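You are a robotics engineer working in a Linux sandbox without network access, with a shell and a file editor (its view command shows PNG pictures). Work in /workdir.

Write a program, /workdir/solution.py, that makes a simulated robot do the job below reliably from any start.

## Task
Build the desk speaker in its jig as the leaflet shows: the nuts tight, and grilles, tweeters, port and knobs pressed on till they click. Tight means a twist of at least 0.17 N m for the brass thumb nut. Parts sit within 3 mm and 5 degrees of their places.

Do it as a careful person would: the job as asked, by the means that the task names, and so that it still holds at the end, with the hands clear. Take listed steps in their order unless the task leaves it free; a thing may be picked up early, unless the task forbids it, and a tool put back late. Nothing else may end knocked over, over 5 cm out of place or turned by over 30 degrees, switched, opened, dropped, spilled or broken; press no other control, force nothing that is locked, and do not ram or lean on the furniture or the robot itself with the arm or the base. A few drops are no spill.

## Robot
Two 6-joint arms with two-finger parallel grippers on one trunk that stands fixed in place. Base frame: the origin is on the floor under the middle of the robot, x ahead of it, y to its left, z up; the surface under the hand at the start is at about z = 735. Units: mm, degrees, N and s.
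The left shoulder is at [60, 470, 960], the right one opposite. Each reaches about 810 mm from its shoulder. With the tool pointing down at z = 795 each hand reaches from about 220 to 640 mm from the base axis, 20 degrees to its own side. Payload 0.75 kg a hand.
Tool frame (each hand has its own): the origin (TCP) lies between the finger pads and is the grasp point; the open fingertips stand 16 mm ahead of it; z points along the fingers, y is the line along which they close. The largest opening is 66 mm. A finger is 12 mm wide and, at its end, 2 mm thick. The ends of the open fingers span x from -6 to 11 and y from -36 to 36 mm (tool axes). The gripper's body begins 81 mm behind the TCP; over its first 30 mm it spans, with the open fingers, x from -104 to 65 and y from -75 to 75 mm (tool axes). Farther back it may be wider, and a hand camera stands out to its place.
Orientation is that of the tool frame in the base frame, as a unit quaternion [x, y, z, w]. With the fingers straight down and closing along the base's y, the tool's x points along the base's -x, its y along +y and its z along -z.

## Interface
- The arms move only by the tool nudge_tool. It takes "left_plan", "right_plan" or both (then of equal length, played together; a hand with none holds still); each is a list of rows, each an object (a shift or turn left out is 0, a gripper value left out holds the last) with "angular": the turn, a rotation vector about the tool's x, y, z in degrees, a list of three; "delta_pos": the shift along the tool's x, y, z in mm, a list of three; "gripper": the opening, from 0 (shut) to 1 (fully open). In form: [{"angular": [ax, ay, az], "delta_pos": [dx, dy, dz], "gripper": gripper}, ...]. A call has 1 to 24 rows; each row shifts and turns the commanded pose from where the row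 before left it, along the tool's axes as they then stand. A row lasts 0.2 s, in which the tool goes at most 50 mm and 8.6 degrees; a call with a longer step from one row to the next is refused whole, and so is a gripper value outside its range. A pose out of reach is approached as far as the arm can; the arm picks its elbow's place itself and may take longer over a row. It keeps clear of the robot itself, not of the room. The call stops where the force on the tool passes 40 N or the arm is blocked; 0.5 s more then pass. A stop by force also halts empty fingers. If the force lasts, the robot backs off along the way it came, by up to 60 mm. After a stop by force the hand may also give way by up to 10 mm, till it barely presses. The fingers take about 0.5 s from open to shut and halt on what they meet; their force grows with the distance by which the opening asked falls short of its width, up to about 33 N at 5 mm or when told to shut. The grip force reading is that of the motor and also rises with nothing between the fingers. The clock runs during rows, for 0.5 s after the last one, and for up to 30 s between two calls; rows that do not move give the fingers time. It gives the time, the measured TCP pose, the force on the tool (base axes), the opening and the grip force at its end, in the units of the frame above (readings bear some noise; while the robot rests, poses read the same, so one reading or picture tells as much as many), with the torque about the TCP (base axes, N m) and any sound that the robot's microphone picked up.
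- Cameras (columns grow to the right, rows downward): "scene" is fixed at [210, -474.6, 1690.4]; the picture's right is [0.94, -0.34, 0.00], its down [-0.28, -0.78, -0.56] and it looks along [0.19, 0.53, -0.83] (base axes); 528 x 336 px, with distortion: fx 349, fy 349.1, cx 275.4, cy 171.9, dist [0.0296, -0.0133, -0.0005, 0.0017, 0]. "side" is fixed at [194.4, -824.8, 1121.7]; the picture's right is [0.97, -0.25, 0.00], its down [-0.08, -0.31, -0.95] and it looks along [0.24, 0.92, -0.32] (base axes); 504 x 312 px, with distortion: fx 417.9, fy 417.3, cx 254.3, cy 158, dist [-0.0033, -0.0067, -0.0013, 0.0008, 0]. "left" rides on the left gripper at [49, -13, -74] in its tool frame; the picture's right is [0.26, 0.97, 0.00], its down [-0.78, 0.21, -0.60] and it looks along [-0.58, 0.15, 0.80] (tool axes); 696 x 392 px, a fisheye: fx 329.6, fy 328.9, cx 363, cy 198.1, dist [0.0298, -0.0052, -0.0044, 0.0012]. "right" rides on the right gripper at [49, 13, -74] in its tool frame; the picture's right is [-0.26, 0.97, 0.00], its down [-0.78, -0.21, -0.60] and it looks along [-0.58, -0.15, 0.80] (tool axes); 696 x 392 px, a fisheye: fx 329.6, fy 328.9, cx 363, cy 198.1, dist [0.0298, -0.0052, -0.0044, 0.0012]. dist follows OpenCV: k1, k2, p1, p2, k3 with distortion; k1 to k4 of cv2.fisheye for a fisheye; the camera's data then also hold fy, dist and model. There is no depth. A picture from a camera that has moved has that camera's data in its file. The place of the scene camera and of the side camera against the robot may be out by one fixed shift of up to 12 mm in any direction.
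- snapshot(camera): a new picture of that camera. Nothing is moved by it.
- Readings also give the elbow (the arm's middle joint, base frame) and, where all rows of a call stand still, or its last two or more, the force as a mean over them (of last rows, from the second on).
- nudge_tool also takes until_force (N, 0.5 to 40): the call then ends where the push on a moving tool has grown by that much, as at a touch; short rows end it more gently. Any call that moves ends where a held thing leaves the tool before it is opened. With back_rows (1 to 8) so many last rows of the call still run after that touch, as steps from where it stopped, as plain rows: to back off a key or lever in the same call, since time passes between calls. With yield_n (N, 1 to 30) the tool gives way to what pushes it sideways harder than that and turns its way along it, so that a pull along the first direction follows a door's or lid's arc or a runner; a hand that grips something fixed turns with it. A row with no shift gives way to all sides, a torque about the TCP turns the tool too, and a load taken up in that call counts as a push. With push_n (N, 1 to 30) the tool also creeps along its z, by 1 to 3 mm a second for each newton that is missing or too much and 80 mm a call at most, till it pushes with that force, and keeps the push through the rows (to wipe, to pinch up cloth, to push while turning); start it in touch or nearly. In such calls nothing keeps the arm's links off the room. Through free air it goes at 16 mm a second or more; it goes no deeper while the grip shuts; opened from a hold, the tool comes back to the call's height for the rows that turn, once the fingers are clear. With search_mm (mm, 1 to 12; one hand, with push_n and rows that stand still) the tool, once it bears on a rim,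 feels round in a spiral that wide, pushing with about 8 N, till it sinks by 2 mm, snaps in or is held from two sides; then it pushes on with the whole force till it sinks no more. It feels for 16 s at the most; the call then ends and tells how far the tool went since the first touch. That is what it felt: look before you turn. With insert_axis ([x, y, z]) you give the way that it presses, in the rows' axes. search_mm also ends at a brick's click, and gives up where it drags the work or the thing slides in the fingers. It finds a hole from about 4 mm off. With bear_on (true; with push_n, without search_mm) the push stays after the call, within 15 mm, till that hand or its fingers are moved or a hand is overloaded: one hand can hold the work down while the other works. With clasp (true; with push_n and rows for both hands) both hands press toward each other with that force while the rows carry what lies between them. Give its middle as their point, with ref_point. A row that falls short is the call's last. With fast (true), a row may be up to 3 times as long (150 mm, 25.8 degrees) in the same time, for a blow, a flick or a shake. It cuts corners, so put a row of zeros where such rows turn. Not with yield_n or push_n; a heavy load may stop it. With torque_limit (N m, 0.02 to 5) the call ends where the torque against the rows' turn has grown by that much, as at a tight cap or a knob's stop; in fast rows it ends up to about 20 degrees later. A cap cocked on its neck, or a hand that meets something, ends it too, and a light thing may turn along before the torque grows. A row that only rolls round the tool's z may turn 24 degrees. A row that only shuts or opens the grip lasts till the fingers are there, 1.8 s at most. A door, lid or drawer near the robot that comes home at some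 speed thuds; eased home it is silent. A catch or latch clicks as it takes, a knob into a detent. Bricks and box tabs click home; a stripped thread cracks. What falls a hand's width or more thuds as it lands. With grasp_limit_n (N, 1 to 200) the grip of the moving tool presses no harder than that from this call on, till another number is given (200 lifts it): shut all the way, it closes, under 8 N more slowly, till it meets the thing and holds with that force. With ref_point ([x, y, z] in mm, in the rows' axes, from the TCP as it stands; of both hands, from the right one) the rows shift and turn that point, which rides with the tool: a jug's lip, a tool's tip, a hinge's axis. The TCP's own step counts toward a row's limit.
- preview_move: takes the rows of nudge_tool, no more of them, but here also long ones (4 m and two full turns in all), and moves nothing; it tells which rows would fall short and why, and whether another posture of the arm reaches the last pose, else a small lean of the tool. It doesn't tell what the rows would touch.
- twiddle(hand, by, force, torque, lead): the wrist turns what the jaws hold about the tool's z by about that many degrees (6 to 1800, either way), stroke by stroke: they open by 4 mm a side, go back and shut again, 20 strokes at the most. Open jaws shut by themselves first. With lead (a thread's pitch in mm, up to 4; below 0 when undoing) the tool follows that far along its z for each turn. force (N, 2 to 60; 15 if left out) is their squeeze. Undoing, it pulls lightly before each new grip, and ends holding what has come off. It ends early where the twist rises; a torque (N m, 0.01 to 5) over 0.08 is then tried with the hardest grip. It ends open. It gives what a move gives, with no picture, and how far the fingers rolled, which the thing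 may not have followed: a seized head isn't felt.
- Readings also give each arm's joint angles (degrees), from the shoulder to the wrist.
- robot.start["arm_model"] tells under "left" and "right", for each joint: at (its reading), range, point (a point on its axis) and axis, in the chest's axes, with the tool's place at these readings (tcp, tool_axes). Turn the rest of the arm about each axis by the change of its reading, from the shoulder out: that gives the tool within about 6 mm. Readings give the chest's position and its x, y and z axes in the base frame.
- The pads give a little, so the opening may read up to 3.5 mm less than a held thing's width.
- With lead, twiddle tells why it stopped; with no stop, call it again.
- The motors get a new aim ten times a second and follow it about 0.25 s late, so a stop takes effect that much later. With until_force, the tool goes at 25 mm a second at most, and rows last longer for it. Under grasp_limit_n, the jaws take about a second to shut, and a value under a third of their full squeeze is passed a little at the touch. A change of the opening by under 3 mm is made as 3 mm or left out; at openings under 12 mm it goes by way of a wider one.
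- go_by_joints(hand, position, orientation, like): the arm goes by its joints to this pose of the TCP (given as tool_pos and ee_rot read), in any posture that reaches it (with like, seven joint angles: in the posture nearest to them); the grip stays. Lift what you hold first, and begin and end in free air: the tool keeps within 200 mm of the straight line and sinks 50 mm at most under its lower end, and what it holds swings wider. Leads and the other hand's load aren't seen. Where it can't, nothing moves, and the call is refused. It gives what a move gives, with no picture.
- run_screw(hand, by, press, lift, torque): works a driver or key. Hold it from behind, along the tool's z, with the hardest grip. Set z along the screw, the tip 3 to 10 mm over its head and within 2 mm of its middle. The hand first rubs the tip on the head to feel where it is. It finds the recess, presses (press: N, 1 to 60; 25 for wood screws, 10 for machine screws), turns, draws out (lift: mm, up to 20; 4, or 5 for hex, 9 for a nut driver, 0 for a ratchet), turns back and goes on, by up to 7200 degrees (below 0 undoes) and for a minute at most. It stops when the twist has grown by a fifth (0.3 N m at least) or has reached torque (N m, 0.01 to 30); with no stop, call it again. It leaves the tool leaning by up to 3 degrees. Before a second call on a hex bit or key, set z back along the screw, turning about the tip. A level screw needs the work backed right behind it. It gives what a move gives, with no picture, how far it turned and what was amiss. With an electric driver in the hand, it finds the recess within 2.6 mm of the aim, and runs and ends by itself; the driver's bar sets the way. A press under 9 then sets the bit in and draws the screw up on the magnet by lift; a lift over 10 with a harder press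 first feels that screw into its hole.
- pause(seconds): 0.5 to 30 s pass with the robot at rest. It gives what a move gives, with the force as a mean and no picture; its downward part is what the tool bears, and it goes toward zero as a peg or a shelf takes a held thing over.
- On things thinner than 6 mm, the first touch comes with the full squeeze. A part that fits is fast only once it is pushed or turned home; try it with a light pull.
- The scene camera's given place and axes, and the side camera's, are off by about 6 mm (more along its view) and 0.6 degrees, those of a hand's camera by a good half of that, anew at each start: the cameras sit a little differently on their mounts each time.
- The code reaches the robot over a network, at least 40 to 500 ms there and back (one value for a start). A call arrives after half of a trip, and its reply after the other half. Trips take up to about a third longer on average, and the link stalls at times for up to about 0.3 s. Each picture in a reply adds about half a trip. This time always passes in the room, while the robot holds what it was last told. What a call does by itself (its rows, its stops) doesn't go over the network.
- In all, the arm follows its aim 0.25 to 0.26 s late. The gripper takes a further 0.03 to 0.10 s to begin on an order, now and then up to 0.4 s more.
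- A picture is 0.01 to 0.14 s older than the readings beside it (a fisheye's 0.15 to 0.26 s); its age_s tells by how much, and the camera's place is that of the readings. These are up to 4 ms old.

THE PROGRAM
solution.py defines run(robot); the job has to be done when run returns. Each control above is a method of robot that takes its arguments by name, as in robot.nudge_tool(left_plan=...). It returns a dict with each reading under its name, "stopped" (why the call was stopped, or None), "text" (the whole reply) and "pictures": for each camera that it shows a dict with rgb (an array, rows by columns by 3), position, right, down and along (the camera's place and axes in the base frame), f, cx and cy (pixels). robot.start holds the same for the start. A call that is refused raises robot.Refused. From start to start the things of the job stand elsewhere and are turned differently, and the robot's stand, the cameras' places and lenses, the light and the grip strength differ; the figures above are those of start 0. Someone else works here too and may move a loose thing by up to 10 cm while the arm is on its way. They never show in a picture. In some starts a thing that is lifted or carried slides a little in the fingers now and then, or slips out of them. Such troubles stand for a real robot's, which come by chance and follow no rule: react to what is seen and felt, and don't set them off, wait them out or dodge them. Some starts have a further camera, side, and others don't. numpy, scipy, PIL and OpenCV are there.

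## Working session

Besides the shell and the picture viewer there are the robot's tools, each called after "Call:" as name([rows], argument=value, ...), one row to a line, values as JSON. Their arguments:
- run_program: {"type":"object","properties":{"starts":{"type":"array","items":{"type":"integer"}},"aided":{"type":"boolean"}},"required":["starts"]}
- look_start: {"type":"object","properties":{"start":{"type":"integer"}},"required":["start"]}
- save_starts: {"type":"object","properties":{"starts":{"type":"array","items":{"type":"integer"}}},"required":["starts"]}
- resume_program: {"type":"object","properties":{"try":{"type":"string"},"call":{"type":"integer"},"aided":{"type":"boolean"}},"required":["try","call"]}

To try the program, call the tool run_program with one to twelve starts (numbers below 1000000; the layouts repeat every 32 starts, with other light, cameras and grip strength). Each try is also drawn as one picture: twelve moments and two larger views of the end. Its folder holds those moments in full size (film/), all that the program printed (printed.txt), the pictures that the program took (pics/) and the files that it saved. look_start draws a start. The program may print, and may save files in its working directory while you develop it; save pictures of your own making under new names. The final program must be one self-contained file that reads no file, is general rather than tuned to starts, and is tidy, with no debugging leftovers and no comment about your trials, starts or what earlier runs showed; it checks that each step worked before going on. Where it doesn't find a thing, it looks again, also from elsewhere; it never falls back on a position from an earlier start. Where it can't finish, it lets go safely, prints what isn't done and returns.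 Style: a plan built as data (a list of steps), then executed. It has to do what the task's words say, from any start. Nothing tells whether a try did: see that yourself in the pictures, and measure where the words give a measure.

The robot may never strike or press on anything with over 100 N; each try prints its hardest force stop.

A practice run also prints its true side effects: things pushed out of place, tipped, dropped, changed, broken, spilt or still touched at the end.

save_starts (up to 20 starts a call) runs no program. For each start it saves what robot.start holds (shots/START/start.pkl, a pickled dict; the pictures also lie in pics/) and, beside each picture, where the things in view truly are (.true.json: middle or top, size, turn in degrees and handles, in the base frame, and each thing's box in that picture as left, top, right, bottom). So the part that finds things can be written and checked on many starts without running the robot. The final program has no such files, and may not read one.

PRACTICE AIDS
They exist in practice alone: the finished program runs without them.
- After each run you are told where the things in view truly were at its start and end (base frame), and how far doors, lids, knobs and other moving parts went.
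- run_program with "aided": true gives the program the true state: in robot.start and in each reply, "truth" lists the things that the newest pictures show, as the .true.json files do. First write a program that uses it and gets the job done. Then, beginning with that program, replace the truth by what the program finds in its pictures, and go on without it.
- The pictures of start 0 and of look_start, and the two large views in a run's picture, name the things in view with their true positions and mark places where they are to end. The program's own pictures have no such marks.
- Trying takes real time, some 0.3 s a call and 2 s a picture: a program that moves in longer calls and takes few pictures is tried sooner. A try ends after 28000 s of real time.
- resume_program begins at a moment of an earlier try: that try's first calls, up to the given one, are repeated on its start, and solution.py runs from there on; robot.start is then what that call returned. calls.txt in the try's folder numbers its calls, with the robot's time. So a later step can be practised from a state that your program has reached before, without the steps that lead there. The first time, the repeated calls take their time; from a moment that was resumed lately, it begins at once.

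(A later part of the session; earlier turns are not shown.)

```bash
cd /workdir/src; cat g_arms.py j_move.py
```

```text
# ---------------------------------------------------------------------------------------------
# Moving the soft arms
# ---------------------------------------------------------------------------------------------

JOINT_STIFFNESS = np.array([0.75, 4.6, 4.0, 0.18, 0.7, 0.18])  # N m a degree
TRAVEL, GENTLE, CREEP = 32.0, 12.0, 3.5  # millimetres a row
TURN_SPEED = 6.5  # degrees a row
MOST_ROLL, LEAST_BEND, MOST_SPIN = 125.0, 22.0, 165.0  # of the wrist's three joints
MOST_ROWS = 24
NO_FORCE = np.zeros(3)


class Trouble(Exception):
    """Something did not go as planned."""


class Lost(Trouble):
    """A part is not where it was thought to be."""


def joint_lag(side, q, heading):
    """How far each joint's command has to lead it while it moves in its heading."""
    weight = weight_torques(side, q)
    sag = np.array([0, -0.14, 0, 0, 0, 0]) - weight * (0, 0.126, 0.125, 0.3, 0.2, 0)
    return sag + heading * np.array([0.15, 0.18 + 0.083 * weight[1], 0.36, 0.15, 0.17, 0.14])


def lead_for(side, q, force, point):
    """How far each joint's command has to lead it for a point of the hand to press with that force."""
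    J = jacobian(side, q, apply(chain(side, q)[2], point))
    return np.degrees(J[:3].T @ force) / 1000 / JOINT_STIFFNESS


def yaw_and_tilt(T):
    R = T[:3, :3] @ FINGERS_DOWN
    return yaw_of(R), rotvec(rot_z(-yaw_of(R)) @ R)


def within_reach(side, T, longest):
    """The pose, drawn level toward the shoulder till the arm reaches it."""
    w = wrist_of(T) - SHOULDER[side]
    excess = np.hypot(w[0], w[1]) - np.sqrt(max(longest ** 2 - w[2] ** 2, 1))
    return shifted(T, -max(excess, 0) * unit(w * (1, 1, 0)))


def strain(side, path):
    """By how many degrees a path takes the wrist nearer to its limits than it is at the ends."""
    roll, bend, spin = np.array([joints_of(side, path(s))[3:] for s in np.linspace(0, 1, 17)]).T
    excess = np.array([np.abs(roll) - MOST_ROLL, LEAST_BEND - bend, np.abs(np.unwrap(spin, period=360)) - MOST_SPIN])
    return np.maximum(excess.max(1) - np.maximum(excess[:, [0, -1]].max(1), 0), 0).sum() + 360 * (excess[2, -1] > 20)


def straight(side, A, B, longest):
    """The path from A to B. The hand turns the way round that its wrist allows, if need be pointing down meanwhile."""
    (yaw_a, tilt_a), (yaw_b, tilt_b) = yaw_and_tilt(A), yaw_and_tilt(B)

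    def path(turn, righting):
        def at(s):
            tilt = (tilt_a + s * (tilt_b - tilt_a)) * (1 - righting * np.sin(np.pi * s))
            R = rot_z(yaw_a + s * turn) @ rot(tilt) @ FINGERS_DOWN
            return within_reach(side, pose(A[:3, 3] + s * (B[:3, 3] - A[:3, 3]), R), longest)
        return at

    short = wrap(yaw_b - yaw_a)
    paths = [path(turn, righting) for turn in (short, short - np.copysign(360, short)) for righting in (0, 0.5, 1)]
    return paths[0] if strain(side, paths[0]) < 1 else min(paths, key=lambda at: round(strain(side, at)))


def paced(path, speed, turn_speed=TURN_SPEED):
    """Poses along a path, one for each row, in runs that start and end softly."""
    marks = np.linspace(0, 1, 21)
    poses = [path(s) for s in marks]
    steps = [twist_between(A, B, A[:3, 3]) for A, B in zip(poses, poses[1:])]
    effort = np.cumsum([0] + [max(np.linalg.norm(step[:3]) / speed, np.linalg.norm(step[3:]) / turn_speed, 1e-6)
                              for step in steps])
    runs = int(np.ceil(effort[-1] / 18))
    count = int(np.ceil(effort[-1] / runs + 1.6))
    ramp = np.minimum(np.arange(count), np.arange(count)[::-1]) + 1
    share = np.cumsum(np.minimum(ramp / 3, 1))
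    return [[path(s) for s in np.interp((run + share / share[-1]) / runs * effort[-1], effort, marks)]
            for run in range(runs)]


class Motion:
    """The rows of one hand's move. Each joint's command leads it by its friction, its sag and the force to be borne."""

    def __init__(self, arms, side, fast=False):
        self.arms, self.side, self.fast, self.rows = arms, side, fast, []
        self.aim, self.reached, self.heading = arms.aim[side], arms.joints(side), np.zeros(6)

    def to(self, T, force=NO_FORCE, point=TIP):
        """Takes the tool to a true pose, where a point of the hand presses with a force."""
        side, (weight, middle) = self.side, self.arms.load[self.side]
        q = self.arms.calibration.joints(side, T)
        push = lead_for(side, q, force, point)
        moving = np.abs(q - self.reached) > 0.025
        self.heading = np.where(moving, np.sign(q - self.reached), np.where(np.abs(push) > 0.4, np.sign(push), self.heading))
        self.reached = np.where(moving, q, self.reached)
        goal = chain(side, q + joint_lag(side, q, self.heading) + lead_for(side, q, weight * UP, middle) + push)[2]
        step = twist_between(self.aim, goal, self.aim[:3, 3])
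        count = int(max(np.linalg.norm(step[:3]) / 49, np.linalg.norm(step[3:]) / 8.5) / (3 if self.fast else 1)) + 1
        for left in range(count, 0, -1):
            step = inv(self.aim) @ goal
            shift, turn = np.round(step[:3, 3] / left, 1), np.round(rotvec(step[:3, :3]) / left, 2)
            self.rows.append({"delta_pos": shift.tolist(), "angular": turn.tolist()})
            self.aim = self.aim @ pose(shift, rot(turn))
        return self

    def through(self, poses, force=NO_FORCE, point=TIP):
        for T in poses:
            self.to(T, force, point)
        return self

    def grip(self, opening, wait=True):
        """Sets the opening, in a row of its own or along with the first one."""
        if wait:
            self.rows.append({})
        self.rows[-1 if wait else 0]["gripper"] = float(np.clip(opening / FULL_OPENING, 0, 1))
        return self

    def rest(self, count):
        self.rows += [{} for _ in range(count)]
        return self


class Arms:
    """Keeps the arms' readings and commands, and takes the hands to true poses."""

    def __init__(self, robot):
        self.robot, self.reply = robot, robot.start
        self.calibration = Calibration()
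        self.given = {side: inv(self.reading(side)) @ picture_pose(robot.start["pictures"][side]) for side in SIDES}
        self.aim = {side: self.reading(side) for side in SIDES}
        self.anchored = dict.fromkeys(SIDES, False)
        self.load = dict.fromkeys(SIDES, (0.0, TIP))
        self.gripped = dict.fromkeys(SIDES)
        self.snaps = 0

    def reading(self, side):
        return pose(self.reply[side + "_tool_pos"], Rotation.from_quat(self.reply[side + "_ee_rot"]).as_matrix())

    def joints(self, side):
        return blended_joints(side, self.reply[side + "_joint angles"], self.reading(side))

    def tool(self, side):
        return self.calibration.tool(side, self.joints(side))

    def width(self, side):
        return float(self.reply[side + "_width"])

    def twist(self, side):
        """The clockwise torque about the upright that the last joint is bearing."""
        along = self.reading(side)[:3, 2]
        return float(np.dot(self.reply[side + "_torque"], along) / along[2])

    def call(self, control, **arguments):
        try:
            self.reply = getattr(self.robot, control)(**arguments)
        except self.robot.Refused as refusal:
            raise Trouble(f"{control} was refused: {refusal}") from refusal
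        self.snaps += "snap" in self.reply["text"] or "click" in self.reply["text"]

    def anchor(self, side):
        """Puts the command at a known pose after a stop has moved it. The hand has to be in free air."""
        if self.anchored[side] and self.joints(side)[4] > 0:
            return
        q = joints_of(side, self.reading(side))
        T = chain(side, q + joint_lag(side, q, np.zeros(6)))[2]
        position, orientation = T[:3, 3].round(1), Rotation.from_matrix(T[:3, :3]).as_quat().round(3)
        with suppress(Trouble):
            self.call("go_by_joints", hand=side, position=position.tolist(), orientation=orientation.tolist(),
                      like=np.insert(q * JOINT_SIGNS[side], 2, 0).round(1).tolist())
            self.aim[side], self.anchored[side] = pose(position, Rotation.from_quat(orientation).as_matrix()), True

    def play(self, *motions, **options):
        """Runs the hands' motions together. Tells whether all rows ran."""
        length = max(len(motion.rows) for motion in motions)
        if any(motion.fast for motion in motions):
            options["fast"] = True
        for motion in motions:
            self.aim[motion.side] = motion.rest(length - len(motion.rows)).aim
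        for first in range(0, length, MOST_ROWS):
            self.call("nudge_tool", **options, **{
                motion.side + "_plan": motion.rows[first:first + MOST_ROWS] for motion in motions})
            stopped = self.reply["stopped"] or "out of reach" in self.reply["text"]
            for side in (motion.side for motion in motions):
                if stopped:
                    self.aim[side], self.anchored[side] = self.reading(side), False
                if self.gripped[side] and (self.width(side) < 0.6 * self.gripped[side]
                                           or "left the tool" in self.reply["text"]):
                    self.unload(side)
                    raise Lost("it slipped out of the fingers")
            if stopped:
                return False
        return True

    def unload(self, side):
        self.load[side], self.gripped[side] = (0.0, TIP), None

    def path(self, side, A, B):
        return straight(side, A, B, self.calibration.longest(side))

    def follow(self, side, path, speed, opening=None, rest=0, force=NO_FORCE, point=TIP):
        runs = paced(path, speed)
        for run in runs:
            motion = Motion(self, side).through(run, force, point).rest(rest if run is runs[-1] else 0)
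            if not self.play(motion if opening is None else motion.grip(opening, wait=False)):
                return False
        return True

    def go(self, side, T, speed=TRAVEL, **options):
        """Moves a hand straight to a true pose. Tells whether nothing stopped it."""
        return self.follow(side, self.path(side, self.tool(side), T), speed, **options)

    def go_both(self, goals, rest=0):
        self.play(*[Motion(self, side).through(sum(paced(self.path(side, self.tool(side), goal), TRAVEL), [])).rest(rest)
                    for side, goal in goals.items()])

    def rise(self, side, height, speed=GENTLE, **options):
        return self.go(side, lifted(self.tool(side), height), speed, **options)

    def press(self, side, forces, point, slide=np.zeros(3)):
        """Bears down at a point of the hand, harder by stages till something snaps. Tells whether it did.

        slide: how far the hand is moved along during a stage."""
        snaps, last = self.snaps, 2.0
        for force in forces:
            here, motion = self.tool(side), Motion(self, side)
            for share in np.linspace(0, 1, int((force - last) / 2.5 + np.linalg.norm(slide) / 2) + 2)[1:]:
                motion.to(shifted(here, share * slide), -(last + share * (force - last)) * UP, point)
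            ran, last = self.play(motion.rest(2)), force
            trace("press", force, twist_between(here, self.tool(side), apply(here, point)), self.reply[side + "_force"])
            if self.snaps > snaps or not ran:
                break
        if ran:
            here, motion = self.tool(side), Motion(self, side)
            for force in np.linspace(last, 0, int(last / 5) + 2)[1:]:
                motion.to(here, -force * UP, point)
            self.play(motion.rest(1))
        return self.snaps > snaps

    def snapshot(self, side):
        """A picture of a hand's camera. The hand has to be at rest."""
        try:
            return self.robot.snapshot(camera=side)["pictures"][side]
        except self.robot.Refused as refusal:
            raise Trouble(f"no picture: {refusal}") from refusal

    def look(self, side, picture=None):
        return HandView(self.calibration, side, picture or self.snapshot(side), self.given[side], self.width(side))


class HandView(View):
    """A picture with the joint readings that it was taken at, and with the fingers masked."""

    def __init__(self, calibration, side, picture, given, width):
        self.side, self.q = side, joints_of(side, picture_pose(picture) @ inv(given))
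        super().__init__(picture, calibration.camera(side, self.q))
        self.tool = calibration.tool(side, self.q)
        for corners in finger_pieces(width):
            self.hide(apply(self.tool, corners))
        self.gains = white_balance(self)

    def recalibrate(self, calibration):
        self.T, self.tool = calibration.camera(self.side, self.q), calibration.tool(self.side, self.q)

# ---------------------------------------------------------------------------------------------
# Getting about, and looking
# ---------------------------------------------------------------------------------------------

LOOK_BACK = 58.0
# How a part may sit otherwise in the grip, as it was taken and after a slide: twists in tool axes if crisp, else in its own.
GRIP_LEEWAYS = {True: ([1.2, 0.5, 1.2, 0.8, 1.0, 0.8], [4.0, 0.8, 5.0, 2.0, 9.0, 2.0]),
                False: ([3.0, 0.5, 0.6, 0.4, 1.0, 0.4], [4.0, 0.6, 2.5, 0.4, 9.0, 0.4])}
SLIDES = [(0, 0, 0, 0, 0, 0), (0, 0, 4, 0, 0, 0), (4, 0, 0, 0, 0, 0), (-4, 0, 0, 0, 0, 0), (0, 0, 0, 0, 7, 0), (0, 0, 0, 0, -7, 0)]
SWING_LEEWAY = [0.6, 0.4, 0.6, 0.4, 8.0, 0.4]
# How a part may sit otherwise in its seat, as twists in the base's axes.
SEAT_LEEWAYS = {DIVIDER: [1, 0.5, 6, 0.4, 3, 0.4], PAD: [3, 3, 0.7, 0.3, 0.3, 3]}


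def covariance(T, leeway):
    """A leeway that is given in a pose's axes, as a covariance in the base's."""
    axes = np.kron(np.eye(2), T[:3, :3])
    return axes @ np.diag(np.square(leeway)) @ axes.T


def station(side, x, y, z, yaw=0.0, pitch=0.0):
    """A pose of the left hand, or its mirror image for the right one."""
    return pose((x, MIRROR[side] * y, z), pointing(MIRROR[side] * yaw, pitch))


def parking(side):
    return station(side, 330, 430, 1000)


def vantage(side, point, height, turn):
    """A pose from which a hand's camera looks down on a point of the table, clear of the robot's body."""
    bearing = np.degrees(np.arctan2(*(point[:2] - SHOULDER[side][:2])[::-1])) + turn
    x, y = point[:2] - 0.4 * height * rot_z(bearing)[:2, 0]
    return pose((max(x, TRUNK_FRONT + 100), y, TABLE + height), pointing(bearing, -5))


def overlook(part, hold):
    """A pose behind the grasp from which the whole of the part shows between the open fingers, a divider's face too."""
    kind = part.kind
    along = apply(inv(hold.G), kind.shape.rigid_edges[:, :3])[:, 0]
    back = np.clip(max(along.mean() + 10, along.max() - 22), 0, 55)
    aside = -40 * MIRROR[hold.side] * (kind is DIVIDER)
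    return part.T @ hold.G @ pose((back, aside, hold.grip.point[2] - kind.height - LOOK_BACK))


class Scout:
    """Moves the hands over the bench and keeps track of where things are."""

    def __init__(self, robot):
        self.arms = Arms(robot)
        self.calibration = self.arms.calibration
        self.bench = Bench(self.calibration)
        self.hold = None

    def travel(self, side, goal, part=None, opening=None, rest=3):
        """Takes a hand, with the part that it may hold, over everything on the way to a pose."""
        arms, relief = self.arms, self.bench.relief(part)
        other = SIDES[1 - SIDES.index(side)]
        if distance(arms.tool(other), parking(other)) > 40 and distance(goal, parking(side)) > 1:
            self.travel(other, parking(other), rest=0)
        points = hand_points(side, arms.width(side) if opening is None else max(opening, arms.width(side)))
        droop = np.zeros(len(points))
        if part:
            load = apply(inv(self.hold.G), part.kind.shape.rigid_edges[:, :3])
            points, droop = np.vstack([points, load]), np.r_[droop, 4 + 0.12 * np.linalg.norm(load - PINCH, axis=1)]
        start = arms.tool(side)
        samples = [arms.path(side, start, goal)(s) for s in np.linspace(0, 1, 30)]
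        wanting = [relief.depths(apply(T, points) - droop[:, None] * UP)[-1] + 14 for T in samples]
        level = max([T[2, 3] + more for T, more in zip(samples, wanting) if more > 0], default=0)
        if level > start[2, 3] + 2:
            arms.rise(side, level - start[2, 3], 20)
        arms.anchor(side)
        start, above = arms.tool(side), lifted(goal, max(0, level - goal[2, 3]))
        path, last = arms.path(side, start, above), level < goal[2, 3] + 2
        allowed = [relief.overreach(apply(T, points)) for T in (start, above)]

        def clear_of_stands(s):
            excess = relief.overreach(apply(path(s), points)) - np.interp(s, (0, 1), allowed)
            return shifted(path(s), np.array([-max(excess, 0), 0, 0]))

        if not (arms.follow(side, clear_of_stands, TRAVEL, opening, rest * last)
                and (last or arms.go(side, goal, 20, rest=rest))):
            raise Trouble(f"the {side} arm was stopped on its way")

    def close_in(self, side, goal, opening):
        """Takes an empty hand a short way to a pose: straight where nothing is in between."""
        arms, relief = self.arms, self.bench.relief()
        path, points = arms.path(side, arms.tool(side), goal), hand_points(side, opening)
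        depths = [relief.depths(apply(path(s), points))[1] for s in np.linspace(0, 1, 12)]
        if max(depths) > max(0, depths[-1]):
            arms.go(side, lifted(goal, (arms.tool(side) - goal)[2, 3]), GENTLE, opening=opening)
        arms.go(side, goal, GENTLE, opening=opening, rest=3)

    def look_over(self, part, hold):
        """A picture from behind a grasp."""
        T = overlook(part, hold)
        depth = self.bench.relief().depths(apply(T, hand_points(hold.side, FULL_OPENING)))[2]
        self.travel(hold.side, lifted(T, max(0, depth + 4)), opening=FULL_OPENING)
        return self.arms.look(hold.side)

    def survey(self):
        """Finds the cameras' mounts, the cabinet and the kit's parts."""
        arms, bench, pictures = self.arms, self.bench, {side: [] for side in SIDES}
        for side in SIDES:
            arms.anchor(side)
        for left, right, wanted in ((290, 290, True), (480, 100, True), (290, 290, False), (100, 480, True)):
            arms.go_both({"left": station("left", 350, left, 1035, 0, -14),
                          "right": station("right", 350, right, 1035, 0, -14)}, rest=3)
            for side in SIDES * wanted:
                pictures[side].append(arms.snapshot(side))
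        for side in SIDES:
            self.calibration.mount[side] = find_mount([arms.robot.start["pictures"][side], *pictures[side]], arms.given[side])
        views = [arms.look(side, picture) for side in SIDES for picture in pictures[side]]
        if not bench.find_cabinet(views):
            raise Trouble("the cabinet is not in sight")
        for side in SIDES:
            x, y = bench.cabinet[:2, 3] * (1, MIRROR[side])
            self.travel(side, station(side, x + 30, y + 215, 985, -80))
            views.append(arms.look(side))
        bench.calibrate(views)
        bench.find_parts(views)
        trace("calibration", self.calibration.x)
        trace("lacking", [kind.name for kind in bench.lacking()])

    def look_for(self, kind, near=None):
        """Looks for a part of a kind about a place, and then all over the bench."""
        grid = [self.bench.cabinet[:3, 3] + (x, y, 0) for x in (-150, 50) for y in range(-440, 441, 220)]
        if near is not None:
            grid = [near, near] + sorted(grid, key=lambda point: np.linalg.norm(point - near))
        for count, point in enumerate(grid):
            side = min(SIDES, key=lambda side: np.linalg.norm(point - SHOULDER[side]))
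            self.arms.rise(side, max(0, TABLE + 130 - self.arms.tool(side)[2, 3]), 20)
            self.travel(side, vantage(side, point, 170, 35 * MIRROR[side] * (count % 2)), opening=FULL_OPENING)
            view = self.arms.look(side)
            part = self.bench.find_stray(view, kind, point)
            trace("look for", kind.name, point, bool(part), part and part.T[:3, 3])
            trace_fit("stray", view, self.bench.others()[-1:] * bool(part))
            if part:
                return part
        raise Trouble(f"no {kind.name} is to be seen")

    def sight(self, view, part, radius, leeway):
        """Finds a standing part near where it was. Tells whether the picture shows it there."""
        kind, others, T = part.kind, self.bench.things(part) + self.bench.fixtures, part.T
        leeway = [leeway, leeway, 2.5, 0.5, 0.5, 0.01 if kind.round else leeway]
        fit = view.search(kind.shape, T, leeway, apply(T, kind.middle), radius, others)
        score = quality(view, kind, fit, others) if fit.count else 0.0
        trace("sight", kind.name, fit.share, fit.count, score, twist_between(T, fit.T, T[:3, 3]))
        trace_fit("sight", view, [(kind.shape, fit.T)], others)
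        if score < 0.38:
            return False
        ray = apply(fit.T, kind.level * UP) - view.eye
        higher = (fit.T - T)[2, 3]
        part.T = shifted(fit.T, ray / ray[2] * (0.6 * kind.crisp * np.clip(higher, -4, 4) - higher))
        return True

    def see_held(self, view, part):
        """Finds how the part sits in the fingers."""
        hold, kind = self.hold, part.kind
        shape = pad_shape(self.arms.width(hold.side) + 0.75) if kind is PAD else kind.shape
        T, pads = view.tool @ inv(hold.G), apply(view.tool, PINCH)
        axes = np.kron(np.eye(2), view.tool[:3, :3])
        tight, loose = (covariance(view.tool if kind.crisp else T, leeway) for leeway in GRIP_LEEWAYS[kind.crisp])
        best = max(Fit(T, share=0.3), view.fit(shape, T, tight, pads, (), (8, 5, 3, 2)), key=lambda fit: fit.share)
        slid = max((view.fit(shape, twisted(T, axes @ twist, pads), loose, pads, (), (12, 8, 5, 3, 2), T) for twist in SLIDES),
                   key=lambda fit: fit.share)
        trace("held", kind.name, best.share, best.count, axes.T @ twist_between(T, best.T, pads),
              slid.share, axes.T @ twist_between(T, slid.T, pads))
        best = slid if slid.share > best.share + 0.12 else best
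        trace_fit("held", view, [(shape, best.T)])
        hold.G, part.T = inv(best.T) @ view.tool, best.T

    def see_swing(self, view, part, cabinet):
        """Finds how far a part that is part way into the cabinet has swung about the fingers' pads."""
        shape, others = part.kind.shape, [(self.bench.host, cabinet)]
        T, pads = view.tool @ inv(self.hold.G), apply(view.tool, PINCH)
        leeway = covariance(view.tool, SWING_LEEWAY)
        best = max((view.fit(shape, turned(T, rot(angle * view.tool[:3, 1]), pads), leeway, pads, others, (8, 5, 3, 2), T)
                    for angle in range(-12, 13, 3)), key=lambda fit: fit.share)
        trace("swing", best.share, best.count, twist_between(T, best.T, pads))
        trace_fit("swing", view, [(shape, best.T)], others)
        self.hold.G, part.T = inv(best.T) @ view.tool, best.T

    def see_host(self, view, *without):
        """Finds the cabinet in a picture. Gives the fit, or None."""
        shape, T, others = self.bench.host, self.bench.cabinet, self.bench.others(*without)
        fit = view.search(shape, T, [3, 3, 2.5, 0.7, 0.7, 1.0], apply(view.tool, TIP), 20, others)
        trace("host", fit.share, fit.count, twist_between(T, fit.T, apply(view.tool, TIP)))
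        trace_fit("host", view, [(shape, fit.T)] + [
            pair for pair in others if np.linalg.norm(pair[1][:3, 3] - apply(view.tool, TIP)) < 90], others)
        return fit if fit.share > 0.35 and fit.count > 20 else None

    def see_seated(self, view, part, seat):
        """Finds a part about a pose in the cabinet's axes. Gives that pose and the part's as they show, or None."""
        kind, believed = part.kind, self.bench.cabinet
        host = kind is not BAFFLE and self.see_host(view, part)
        cabinet = host.T if host else believed
        others = [(shape, cabinet @ inv(believed) @ T) for shape, T in self.bench.things(part)]
        T = cabinet @ seat
        middle = apply(T, kind.middle)
        leeway = np.array(SEAT_LEEWAYS.get(kind, [3, 3, 4, 3, 3, 0.01 if kind.round else 3]))
        fit = view.fit(kind.shape, T, leeway, middle, others, (8, 5, 3, 2))
        if kind is DIVIDER:
            wedged = [view.fit(kind.shape, twisted(T, np.array([0, 0, height, 0, tilt, 0]), middle), leeway,
                               middle + height * UP, others, (12, 8, 5, 3, 2))
                      for height in range(6, 55, 6) for tilt in (0, -5, 5)]
            best = max((fit, *wedged), key=lambda fit: fit.share * fit.count * ((fit.T - T)[2, 3] > -4))
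            fit = best if best.share > fit.share + 0.08 or (fit.T - T)[2, 3] < -4 else fit
        elif fit.share < 0.6:
            wider = view.search(kind.shape, T, leeway * (2, 2, 1, 1, 1, 2), middle, 30, others)
            fit = wider if wider.share > fit.share + 0.1 else fit
        score = quality(view, kind, fit, others) if fit.count else 0.0
        trace("seated", kind.name, fit.share, fit.count, score, twist_between(T, fit.T, middle))
        trace_fit("seated", view, [(kind.shape, fit.T)], others)
        if score < 0.2:
            return None
        part.T = believed @ inv(cabinet) @ fit.T
        return T, fit.T
```

```bash
cd /workdir/src; cat k_hand.py m_run.py; cat ../tmp/devtail.py ../tmp/build.py
```

```text
# ---------------------------------------------------------------------------------------------
# Taking a part, and feeling it into its seat
# ---------------------------------------------------------------------------------------------

CAUGHT = 2.4  # a part that stays this far above where it was sent has caught on something
SCRUB_FORCE, SCRUB_DRAG = 2.6, 2.0
WALL_FORCE = 0.35
LONGEST_DESCENT = 24.0  # of the open fingers, before it is checked that nothing is in their way
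PRESSED_IN = 1.8  # by this much the readings take a hand to be too low after it has pressed
LANES = (0, 1.5, 0, -1.5, -3, -1, 1, 3, 1, -2)


class Handler(Scout):
    @property
    def held(self):
        """The pose of the held part."""
        return self.arms.tool(self.hold.side) @ inv(self.hold.G)

    @property
    def foot(self):
        """The middle of the held part's underside, in tool axes."""
        return inv(self.hold.G)[:3, 3]

    def height_over(self, T):
        return (self.held - T)[2, 3]

    def felt(self, target):
        """The target, shifted level to under the held part."""
        return shifted(target, (self.held - target)[:3, 3] * (1, 1, 0))

    def carry(self, T, speed, rest=2):
        self.arms.go(self.hold.side, T @ self.hold.G, speed, rest=rest)

    def settle(self, T):
        """Brings the held part over a pose more closely than one move does."""
        aim = T
        for _ in range(4):
            self.carry(aim, CREEP)
            miss = (T - self.held)[:3, 3] * (1, 1, 0)
            trace("settle", twist_between(T, self.held, T[:3, 3]))
            if np.linalg.norm(miss) < 0.6:
                return
            aim = shifted(aim, 0.4 * miss)

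    def grasp(self, part, hold, goal):
        """Brings the open fingers down to a pose and shuts them on the part. Tells whether they hold it."""
        arms, kind, side, width = self.arms, part.kind, hold.side, hold.grip.width
        clear = (arms.tool(side) - goal)[2, 3]
        for height in np.linspace(clear, 0, int(clear / LONGEST_DESCENT) + 2)[1:]:
            arms.go(side, lifted(goal, height), 2 * CREEP, rest=2)
            miss = (inv(lifted(goal, height)) @ arms.tool(side))[:3, 3]
            trace("down", miss)
            if miss[2] < (-6 if height else -4):
                arms.rise(side, clear - height + 7)
                return False
        arms.play(Motion(arms, side).grip(0), grasp_limit_n=kind.squeeze)
        trace("shut", arms.width(side), arms.reply[side + "_grip_force"], (inv(goal) @ arms.tool(side))[:3, 3])
        if not 0.6 * width < arms.width(side) < width + 3:
            self.open_and_rise(side, max(width, arms.width(side)) + RELEASE_SLACK, clear + 7)
            return False
        self.hold, hold.G = hold, hold.G @ pose(miss * (1, 0, 1))
        arms.load[side], arms.gripped[side] = (kind.weight, apply(inv(hold.G), kind.middle)), arms.width(side)
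        return True

    def pick(self, part, leg):
        arms, hold, kind, side = self.arms, leg.hold, part.kind, leg.hold.side
        part.T = part.T @ leg.first_turn
        found = self.sight(self.look_over(part, hold), part, 30, 6.0)
        if found:
            self.close_in(side, lifted(part.T @ hold.G, kind.height - hold.grip.point[2] + 8), hold.grip.width + PICK_SLACK)
            found = not kind.round or self.sight(arms.look(side), part, 10, 2.0)
        if not (found and self.grasp(part, hold, part.T @ hold.G)):
            self.bench.awkward.append(part.T @ hold.G)
            raise Lost("the fingers did not get hold of it" if found else "it is not where it was")
        hold.G, hold.planned = leg.last_turn @ hold.G, leg.last_turn @ hold.planned
        arms.rise(side, 25)

    def open_and_rise(self, side, opening, height):
        """Eases off whatever the hand bears, opens it and lifts it clear."""
        arms = self.arms
        arms.unload(side)
        here = arms.tool(side)
        motion = Motion(arms, side).to(here).rest(1).grip(opening)
        arms.play(motion.through(sum(paced(arms.path(side, here, lifted(here, height)), GENTLE), [])))

    def let_go(self, part):
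        hold, part.T, self.hold = self.hold, self.held, None
        top = max(part.T[2, 3] + part.kind.height, self.bench.relief(part).top_under(part.T[:3, 3]))
        self.open_and_rise(hold.side, hold.grip.width + RELEASE_SLACK,
                           top + 10 - apply(self.arms.tool(hold.side), TIP)[2])

    def feed(self, target, floor, free=()):
        """Lowers the held part by steps to a height over a pose, with long ones through the free heights.

        Tells whether it got there without catching."""
        while True:
            height = self.height_over(target)
            stride = min(14, height - free[0]) if free and free[0] + 4.5 < height < free[1] else 4.5
            height = max(floor, height - stride)
            self.carry(lifted(target, height), max(CREEP, stride / 2))
            trace("feed", height, twist_between(target, self.held, target[:3, 3]))
            if self.height_over(target) > height + CAUGHT:
                return False
            if height == floor:
                return True

    def scrub(self, target, radius, lanes=LANES):
        """Rubs the held part about on what it has caught on. Tells whether it sank.

        The arm is stiff only toward its shoulder, so the strokes go that way while their lane drifts aside."""
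        side, caught = self.hold.side, self.height_over(target)
        self.arms.play(Motion(self.arms, side).to(lifted(target, caught) @ self.hold.G, -SCRUB_FORCE * UP, self.foot).rest(2))
        trace("lean", twist_between(target, self.held, target[:3, 3]))
        if self.height_over(target) < caught - 2:
            return True
        out = unit((target[:3, 3] - SHOULDER[side]) * (1, 1, 0))
        aside = np.cross(UP, out)
        lane, bias = (self.held - target)[:3, 3] @ aside, 0.0
        for count, goal in enumerate(lanes):
            motion = Motion(self.arms, side)
            turn = upright(0, 0, 0, np.degrees(1.2 / radius) * np.sin(2.4 * count) if radius else 0)
            for row in range(9):
                way = (-1) ** (count + row // 3)
                swing = way * (2 * (row % 3) - 1) / 3 * (1.6 + 0.12 * count)
                T = shifted(target, swing * out + (bias + lane + (goal - lane) * (row + 1) / 9) * aside + caught * UP)
                motion.to(T @ turn @ self.hold.G, way * SCRUB_DRAG * out - SCRUB_FORCE * UP, self.foot)
            self.arms.play(motion)
            offset = (self.held - target)[:3, 3]
            trace("scrub", goal, offset @ aside, offset @ out, offset[2], twist_between(target, self.held, target[:3, 3])[3:])
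            if offset[2] < caught - 2:
                return True
            lane, bias = goal, np.clip(bias + 0.6 * (goal - offset @ aside), -4, 4)
        return False

    def work_down(self, kind, target, floor, enough, free=()):
        """Feeds the held part down, scrubbing where it catches above the height that is enough.

        Gives the pose that it then is over, or None where it doesn't go on."""
        for _ in range(6):
            if self.feed(target, floor, free) or self.height_over(target) <= enough:
                return target
            if not self.scrub(target, 0 if kind.round else kind.radius, () if kind is DIVIDER else LANES):
                break
            target = self.felt(target)
        return None

    def line_up(self, part, step):
        """Brings the held part to just over its first touch. Gives the pose that it is to be let go at, as seen."""
        seen = None
        for _ in range(4):
            view = self.arms.look(self.hold.side)
            self.see_held(view, part)
            fit = self.see_host(view)
            if fit and (seen is None or fit.count > seen.count / 2):
                seen = fit
            if seen is None:
                raise Trouble("the cabinet does not show")
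            ready = lifted(seen.T @ step.release @ step.slant.pose(), step.entry + 6)
            miss = twist_between(self.held, ready, ready[:3, 3])
            trace("line up", miss)
            if np.linalg.norm(miss[:2]) < 3 and -8 < miss[2] < 2.5 and np.linalg.norm(miss[3:]) < 2.0:
                break
            self.carry(ready, GENTLE, rest=3)
        return seen.T @ step.release

    def dip(self, part, step, target):
        """Puts the part's lowest corner in, brings that up to the walls, and rights the part about it.

        Gives the seat's pose as felt, or None where the corner doesn't go in."""
        slant, depth = step.slant, step.entry - step.slant.depth
        if slant is SQUARE:
            return target
        if self.work_down(part.kind, target @ slant.pose(), depth, depth + CAUGHT) is None:
            return None
        off_wall = unit(target[:3, :3] @ slant.shift)
        aside = np.cross(UP, off_wall)
        target = shifted(target, apply(self.held - target @ slant.pose(), slant.corner) @ aside * aside)
        trace("corner in", twist_between(target @ slant.pose(), self.held, apply(target, slant.corner) + depth * UP))
        poses = [lifted(target @ slant.pose(*shares), depth) @ self.hold.G for shares in slant.righting]
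        self.arms.play(Motion(self.arms, self.hold.side).through(poses, -WALL_FORCE * off_wall, self.foot).rest(2))
        trace("dipped", twist_between(target, self.held, target[:3, 3] + depth * UP))
        return self.felt(target)

    def insert(self, part, step):
        """Works the held part down into its seat, with a new look for each try. Gives the seat's pose."""
        for _ in range(3):
            aimed = self.line_up(part, step)
            target = self.dip(part, step, aimed)
            if target is not None:
                target = self.work_down(part.kind, target, -2.0, min(6.5, 0.55 * step.entry), (8, step.entry - 7))
            if target is not None:
                return target
            self.back_out(aimed, step)
        raise Trouble("it does not go in")

    def back_out(self, target, step):
        self.arms.rise(self.hold.side, step.entry + 12 - self.height_over(target), 2 * CREEP, rest=3)

    def square(self, part):
        """Levels a divider in the grip, and feels how far it stands out, by pressing its edge on the cabinet's end wall."""
        hold, side = self.hold, self.hold.side
        hold.G = turned(hold.G, hold.planned[:3, :3] @ hold.G[:3, :3].T, apply(hold.G, PINCH))
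        wall = self.bench.cabinet @ pose((0, MIRROR[side] * END_WALL, RIM))
        self.travel(side, lifted(wall, 18) @ hold.G, part)
        self.feed(wall, -16.0, (6, 30))
        self.arms.press(side, (9,), PINCH, 8 * wall[:3, 0])
        trace("squared", twist_between(wall, self.held, wall[:3, 3]))
        if abs(self.height_over(wall)) < 18:
            hold.G = lifted(hold.G, self.height_over(wall) + PRESSED_IN)
        self.arms.rise(side, 20)


# ---------------------------------------------------------------------------------------------
# The plan, in the leaflet's order
# ---------------------------------------------------------------------------------------------

# The fingers have room beside the battery only while they lean away from the near wall.
LEANING = Slant((18.5, 0, 0), (0, 15, 0), (-0.7, 0, 0))
# A pad is let fall the last bit, from a hand that leans away from the divider.
PAD_RELEASES = {s: Slant((0, 0, 0), (-4 * s, 0, 0), (0, 0, 12)) for s in SIGNS}
TO_THE_WALL = [(1, 0.5), (1, 0), (1, -0.2), (0.85, -0.2), (0.7, -0.3)]
BATTERY_CORNER = Slant((18.5, 33, 0), (-4, 0, 0), (-2, -3, 0), 5,
                       TO_THE_WALL + [(0.55, -0.4), (0.4, -0.5), (0.2, -0.5), (0, -0.5)])
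# A divider's far end swings to and fro as it comes down, to find its slot.
DIVIDER_CORNER = Slant((-60.4, 0, 0), (0, -8, 0), (2.5, 0, 0), 11,
                       TO_THE_WALL + [(0.6 - 0.6 * row / 16, -0.6, 2 * np.sin(row * np.pi / 4)) for row in range(17)])

PLAN = [
    Step(BATTERY, (-26, 0, FLOOR), 7.5, "lay_in", release=LEANING, slant=BATTERY_CORNER, hover=(0, 0, 28)),
    Step(AMPLIFIER, (31, 0, FLOOR), 9.0, "lay_in", hover=(-3, 0, 28)),
    Step(DIVIDER, (0, -42, FLOOR), 61.0, "slide_in", slant=DIVIDER_CORNER, stop=(0, 42, FLOOR)),
    Step(DIVIDER, (0, 42, FLOOR), 61.0, "slide_in", slant=DIVIDER_CORNER),
    *[Step(PAD, (0, s * 84.5, FLOOR), 49.0, "bed_down", release=PAD_RELEASES[s]) for s in (-1, 1)],
    Step(BAFFLE, (0, 0, RIM), 20.0, "lay_in", hover=(36, 0, 28), slack=8),
    *[Step(NUT, (x, y, FACE), 8.3, "screw_on", hover=(0, 0, 22)) for x, y in STUDS],
    *[Step(DRIVER, (-18, y, FACE - 21), 21.0, "lay_in") for y in (78, -78)],
    *[Step(GRILLE, (-18, y, FACE), 9.0, "click_in") for y in (78, -78)],
    Step(PORT, (-26, 0, FACE - 35.4), 35.4, "click_in"),
    *[Step(TWEETER, (38, y, FACE - 10.5), 10.5, "click_in") for y in (78, -78)],
    *[Step(KNOB, (39, y, FACE + 1), 10.0, "click_in") for y in (16, -16)],
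]


def run(robot):
    builder, left = Builder(robot), list(PLAN)
    try:
        builder.survey()
        while left:
            builder.fit(left[0])
            left.pop(0)
    except Trouble as trouble:
        print(f"Stopped: {trouble}. Not fitted: {', '.join(step.kind.name for step in left)}.")
    builder.withdraw()


# ---- development only ----
import pickle as _pickle, traceback as _traceback, time as _time
np.set_printoptions(suppress=True, precision=2, linewidth=250)
_LOG, _STATE = [], {"calls": 0, "time": 0.0, "file": None}


def _short(x):
    if isinstance(x, (float, np.floating)): return "%.2f" % x
    if isinstance(x, np.ndarray): return "[" + " ".join("%.1f" % v if abs(v) >= 10 else "%.2f" % v for v in x.ravel()) + "]"
    if isinstance(x, tuple): return "(" + " ".join(map(_short, x)) + ")"
    return str(x)


def trace(*a):
    if _STATE["file"] is None: _STATE["file"] = open("trace.txt", "w")
    print("%d %.0fs" % (_STATE["calls"], _STATE["time"]), *map(_short, a), file=_STATE["file"], flush=True)


def trace_fit(tag, view, things, others=()):
    im = (255 * (np.clip(view.image, 0, 255) / 255.) ** .8 * np.where(view.free, 1, .8)[..., None]).astype(np.uint8)[..., ::-1]
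    z = cv2.warpAffine(im, np.array([[2, 0, 0], [0, 2, 0]], float), (1392, 784), flags=cv2.INTER_CUBIC)
    for sh, T in things:
        rows, st = sh.seen(view, T, [o for o in others if o[1] is not T], most=5000)
        if not len(rows): continue
        px, n = view.normals(apply(T, rows[:, :3]), rows[:, 3:6] @ T[:3, :3].T); off, m = view.edge_offsets(px, n, st, 2)
        for p, o, k in zip(px, off, m):
            cv2.circle(z, tuple(np.rint(p * 32).astype(int)), 18, (0, 255, 0) if abs(o) < 1 and k > .02 else (255, 0, 255), -1, cv2.LINE_AA, 4)
    cv2.imwrite("o%04d_%s.jpg" % (_STATE["calls"], tag), z, [cv2.IMWRITE_JPEG_QUALITY, 85])
    _LOG.append(dict(fit=tag, call=_STATE["calls"], side=view.side, q=view.q, cam=view.T, tool=view.tool, poses=[T for _, T in things]))


class _Proxy:
    def __init__(self, robot):
        self._robot, self.start, self.Refused = robot, robot.start, robot.Refused
        _LOG.append(dict(start=self._slim(robot.start)))

    @staticmethod
    def _slim(r):
        r = dict(r)
        if r.get("pictures"): r["pictures"] = {c: {k: v for k, v in p.items() if k != "rgb"} for c, p in r["pictures"].items()}
        return r

    def __getattr__(self, name):
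        def call(**kw):
            _STATE["calls"] += 1
            if _STATE["time"] > _STATE.get("limit", 4000): raise RuntimeError("time limit")
            try: r = getattr(self._robot, name)(**kw)
            except self.Refused as e:
                trace("REFUSED", name, str(e)[:200]); _LOG.append(dict(name=name, kw=kw, refused=str(e))); raise
            _STATE["time"] = r.get("time", _STATE["time"])
            _LOG.append(dict(name=name, kw=kw, reply=self._slim(r)))
            odd = [l for l in r["text"].split("\n") if l and not (l.startswith(("left_", "right_", "chest", "time", "stops so far")) or "joints allow" in l)]
            if name != "snapshot" and (odd or r.get("stopped")): trace("SAID", name, r.get("stopped"), " | ".join(odd)[:420])
            return r
        return call


def _variant_short():
    _STATE["limit"] = 900


def _variant_shallow():
    DIVIDER.grips = DIVIDER.grips[1:]


def _run(robot):
    builder = Builder(robot)
    builder.survey()
    for step in PLAN:
        try:
            builder.fit(step)
        except Trouble as trouble:
            print(trouble); trace("FAILED", step.kind.name, trouble)
            with suppress(Trouble): builder.put_down()
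    builder.withdraw()


def run(robot):
    global PLAN
    key = tuple(round(v) for v in robot.start["left_tool_pos"])
    near = [k for k in _STEPS if np.abs(np.subtract(k, key)).max() < 3] or [k for k in _STEPS if k == (0, 0, 0)]
    if near:
        PLAN = [PLAN[i] for i in _STEPS[near[0]][0]]
        for name in _STEPS[near[0]][1]: globals()['_variant_' + name]()
    began = _time.time()
    try: _run(_Proxy(robot))
    except Exception: print(_traceback.format_exc()[-900:])
    finally:
        print("robot %.0f s, real %.0f s, %d calls" % (_STATE["time"], _time.time() - began, _STATE["calls"]))
        _pickle.dump(_LOG, open("log.pkl", "wb"))
"""build.py [final] [start:steps ...]"""
import sys,glob,pickle,re,ast
src=''.join(open(f).read() for f in sorted(glob.glob('/workdir/src/[a-z]_*.py')))
if sys.argv[1:2]==['final']:
    lines=src.split('\n'); drop=set()
    for n in ast.walk(ast.parse(src)):
        if isinstance(n,ast.Expr) and isinstance(n.value,ast.Call) and getattr(n.value.func,'id','').startswith('trace'): drop|=set(range(n.lineno-1,n.end_lineno))
    src='\n'.join(l for i,l in enumerate(lines) if i not in drop)
else:
    steps={}
    for a in sys.argv[1:]:
        s,l,*v=a.split(':'); st=pickle.load(open(f'/workdir/shots/{s}/start.pkl','rb')) if s!='x' else {'left_tool_pos':(0,0,0)}
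        steps[tuple(round(v) for v in st['left_tool_pos'])]=([int(i) for i in l.split(',') if i] if l!='all' else list(range(20)),v)
    src+=open('/workdir/tmp/devtail.py').read()+f'\n\n_STEPS = {steps}\n'
compile(src,'solution.py','exec'); open('/workdir/solution.py','w').write(src)
```

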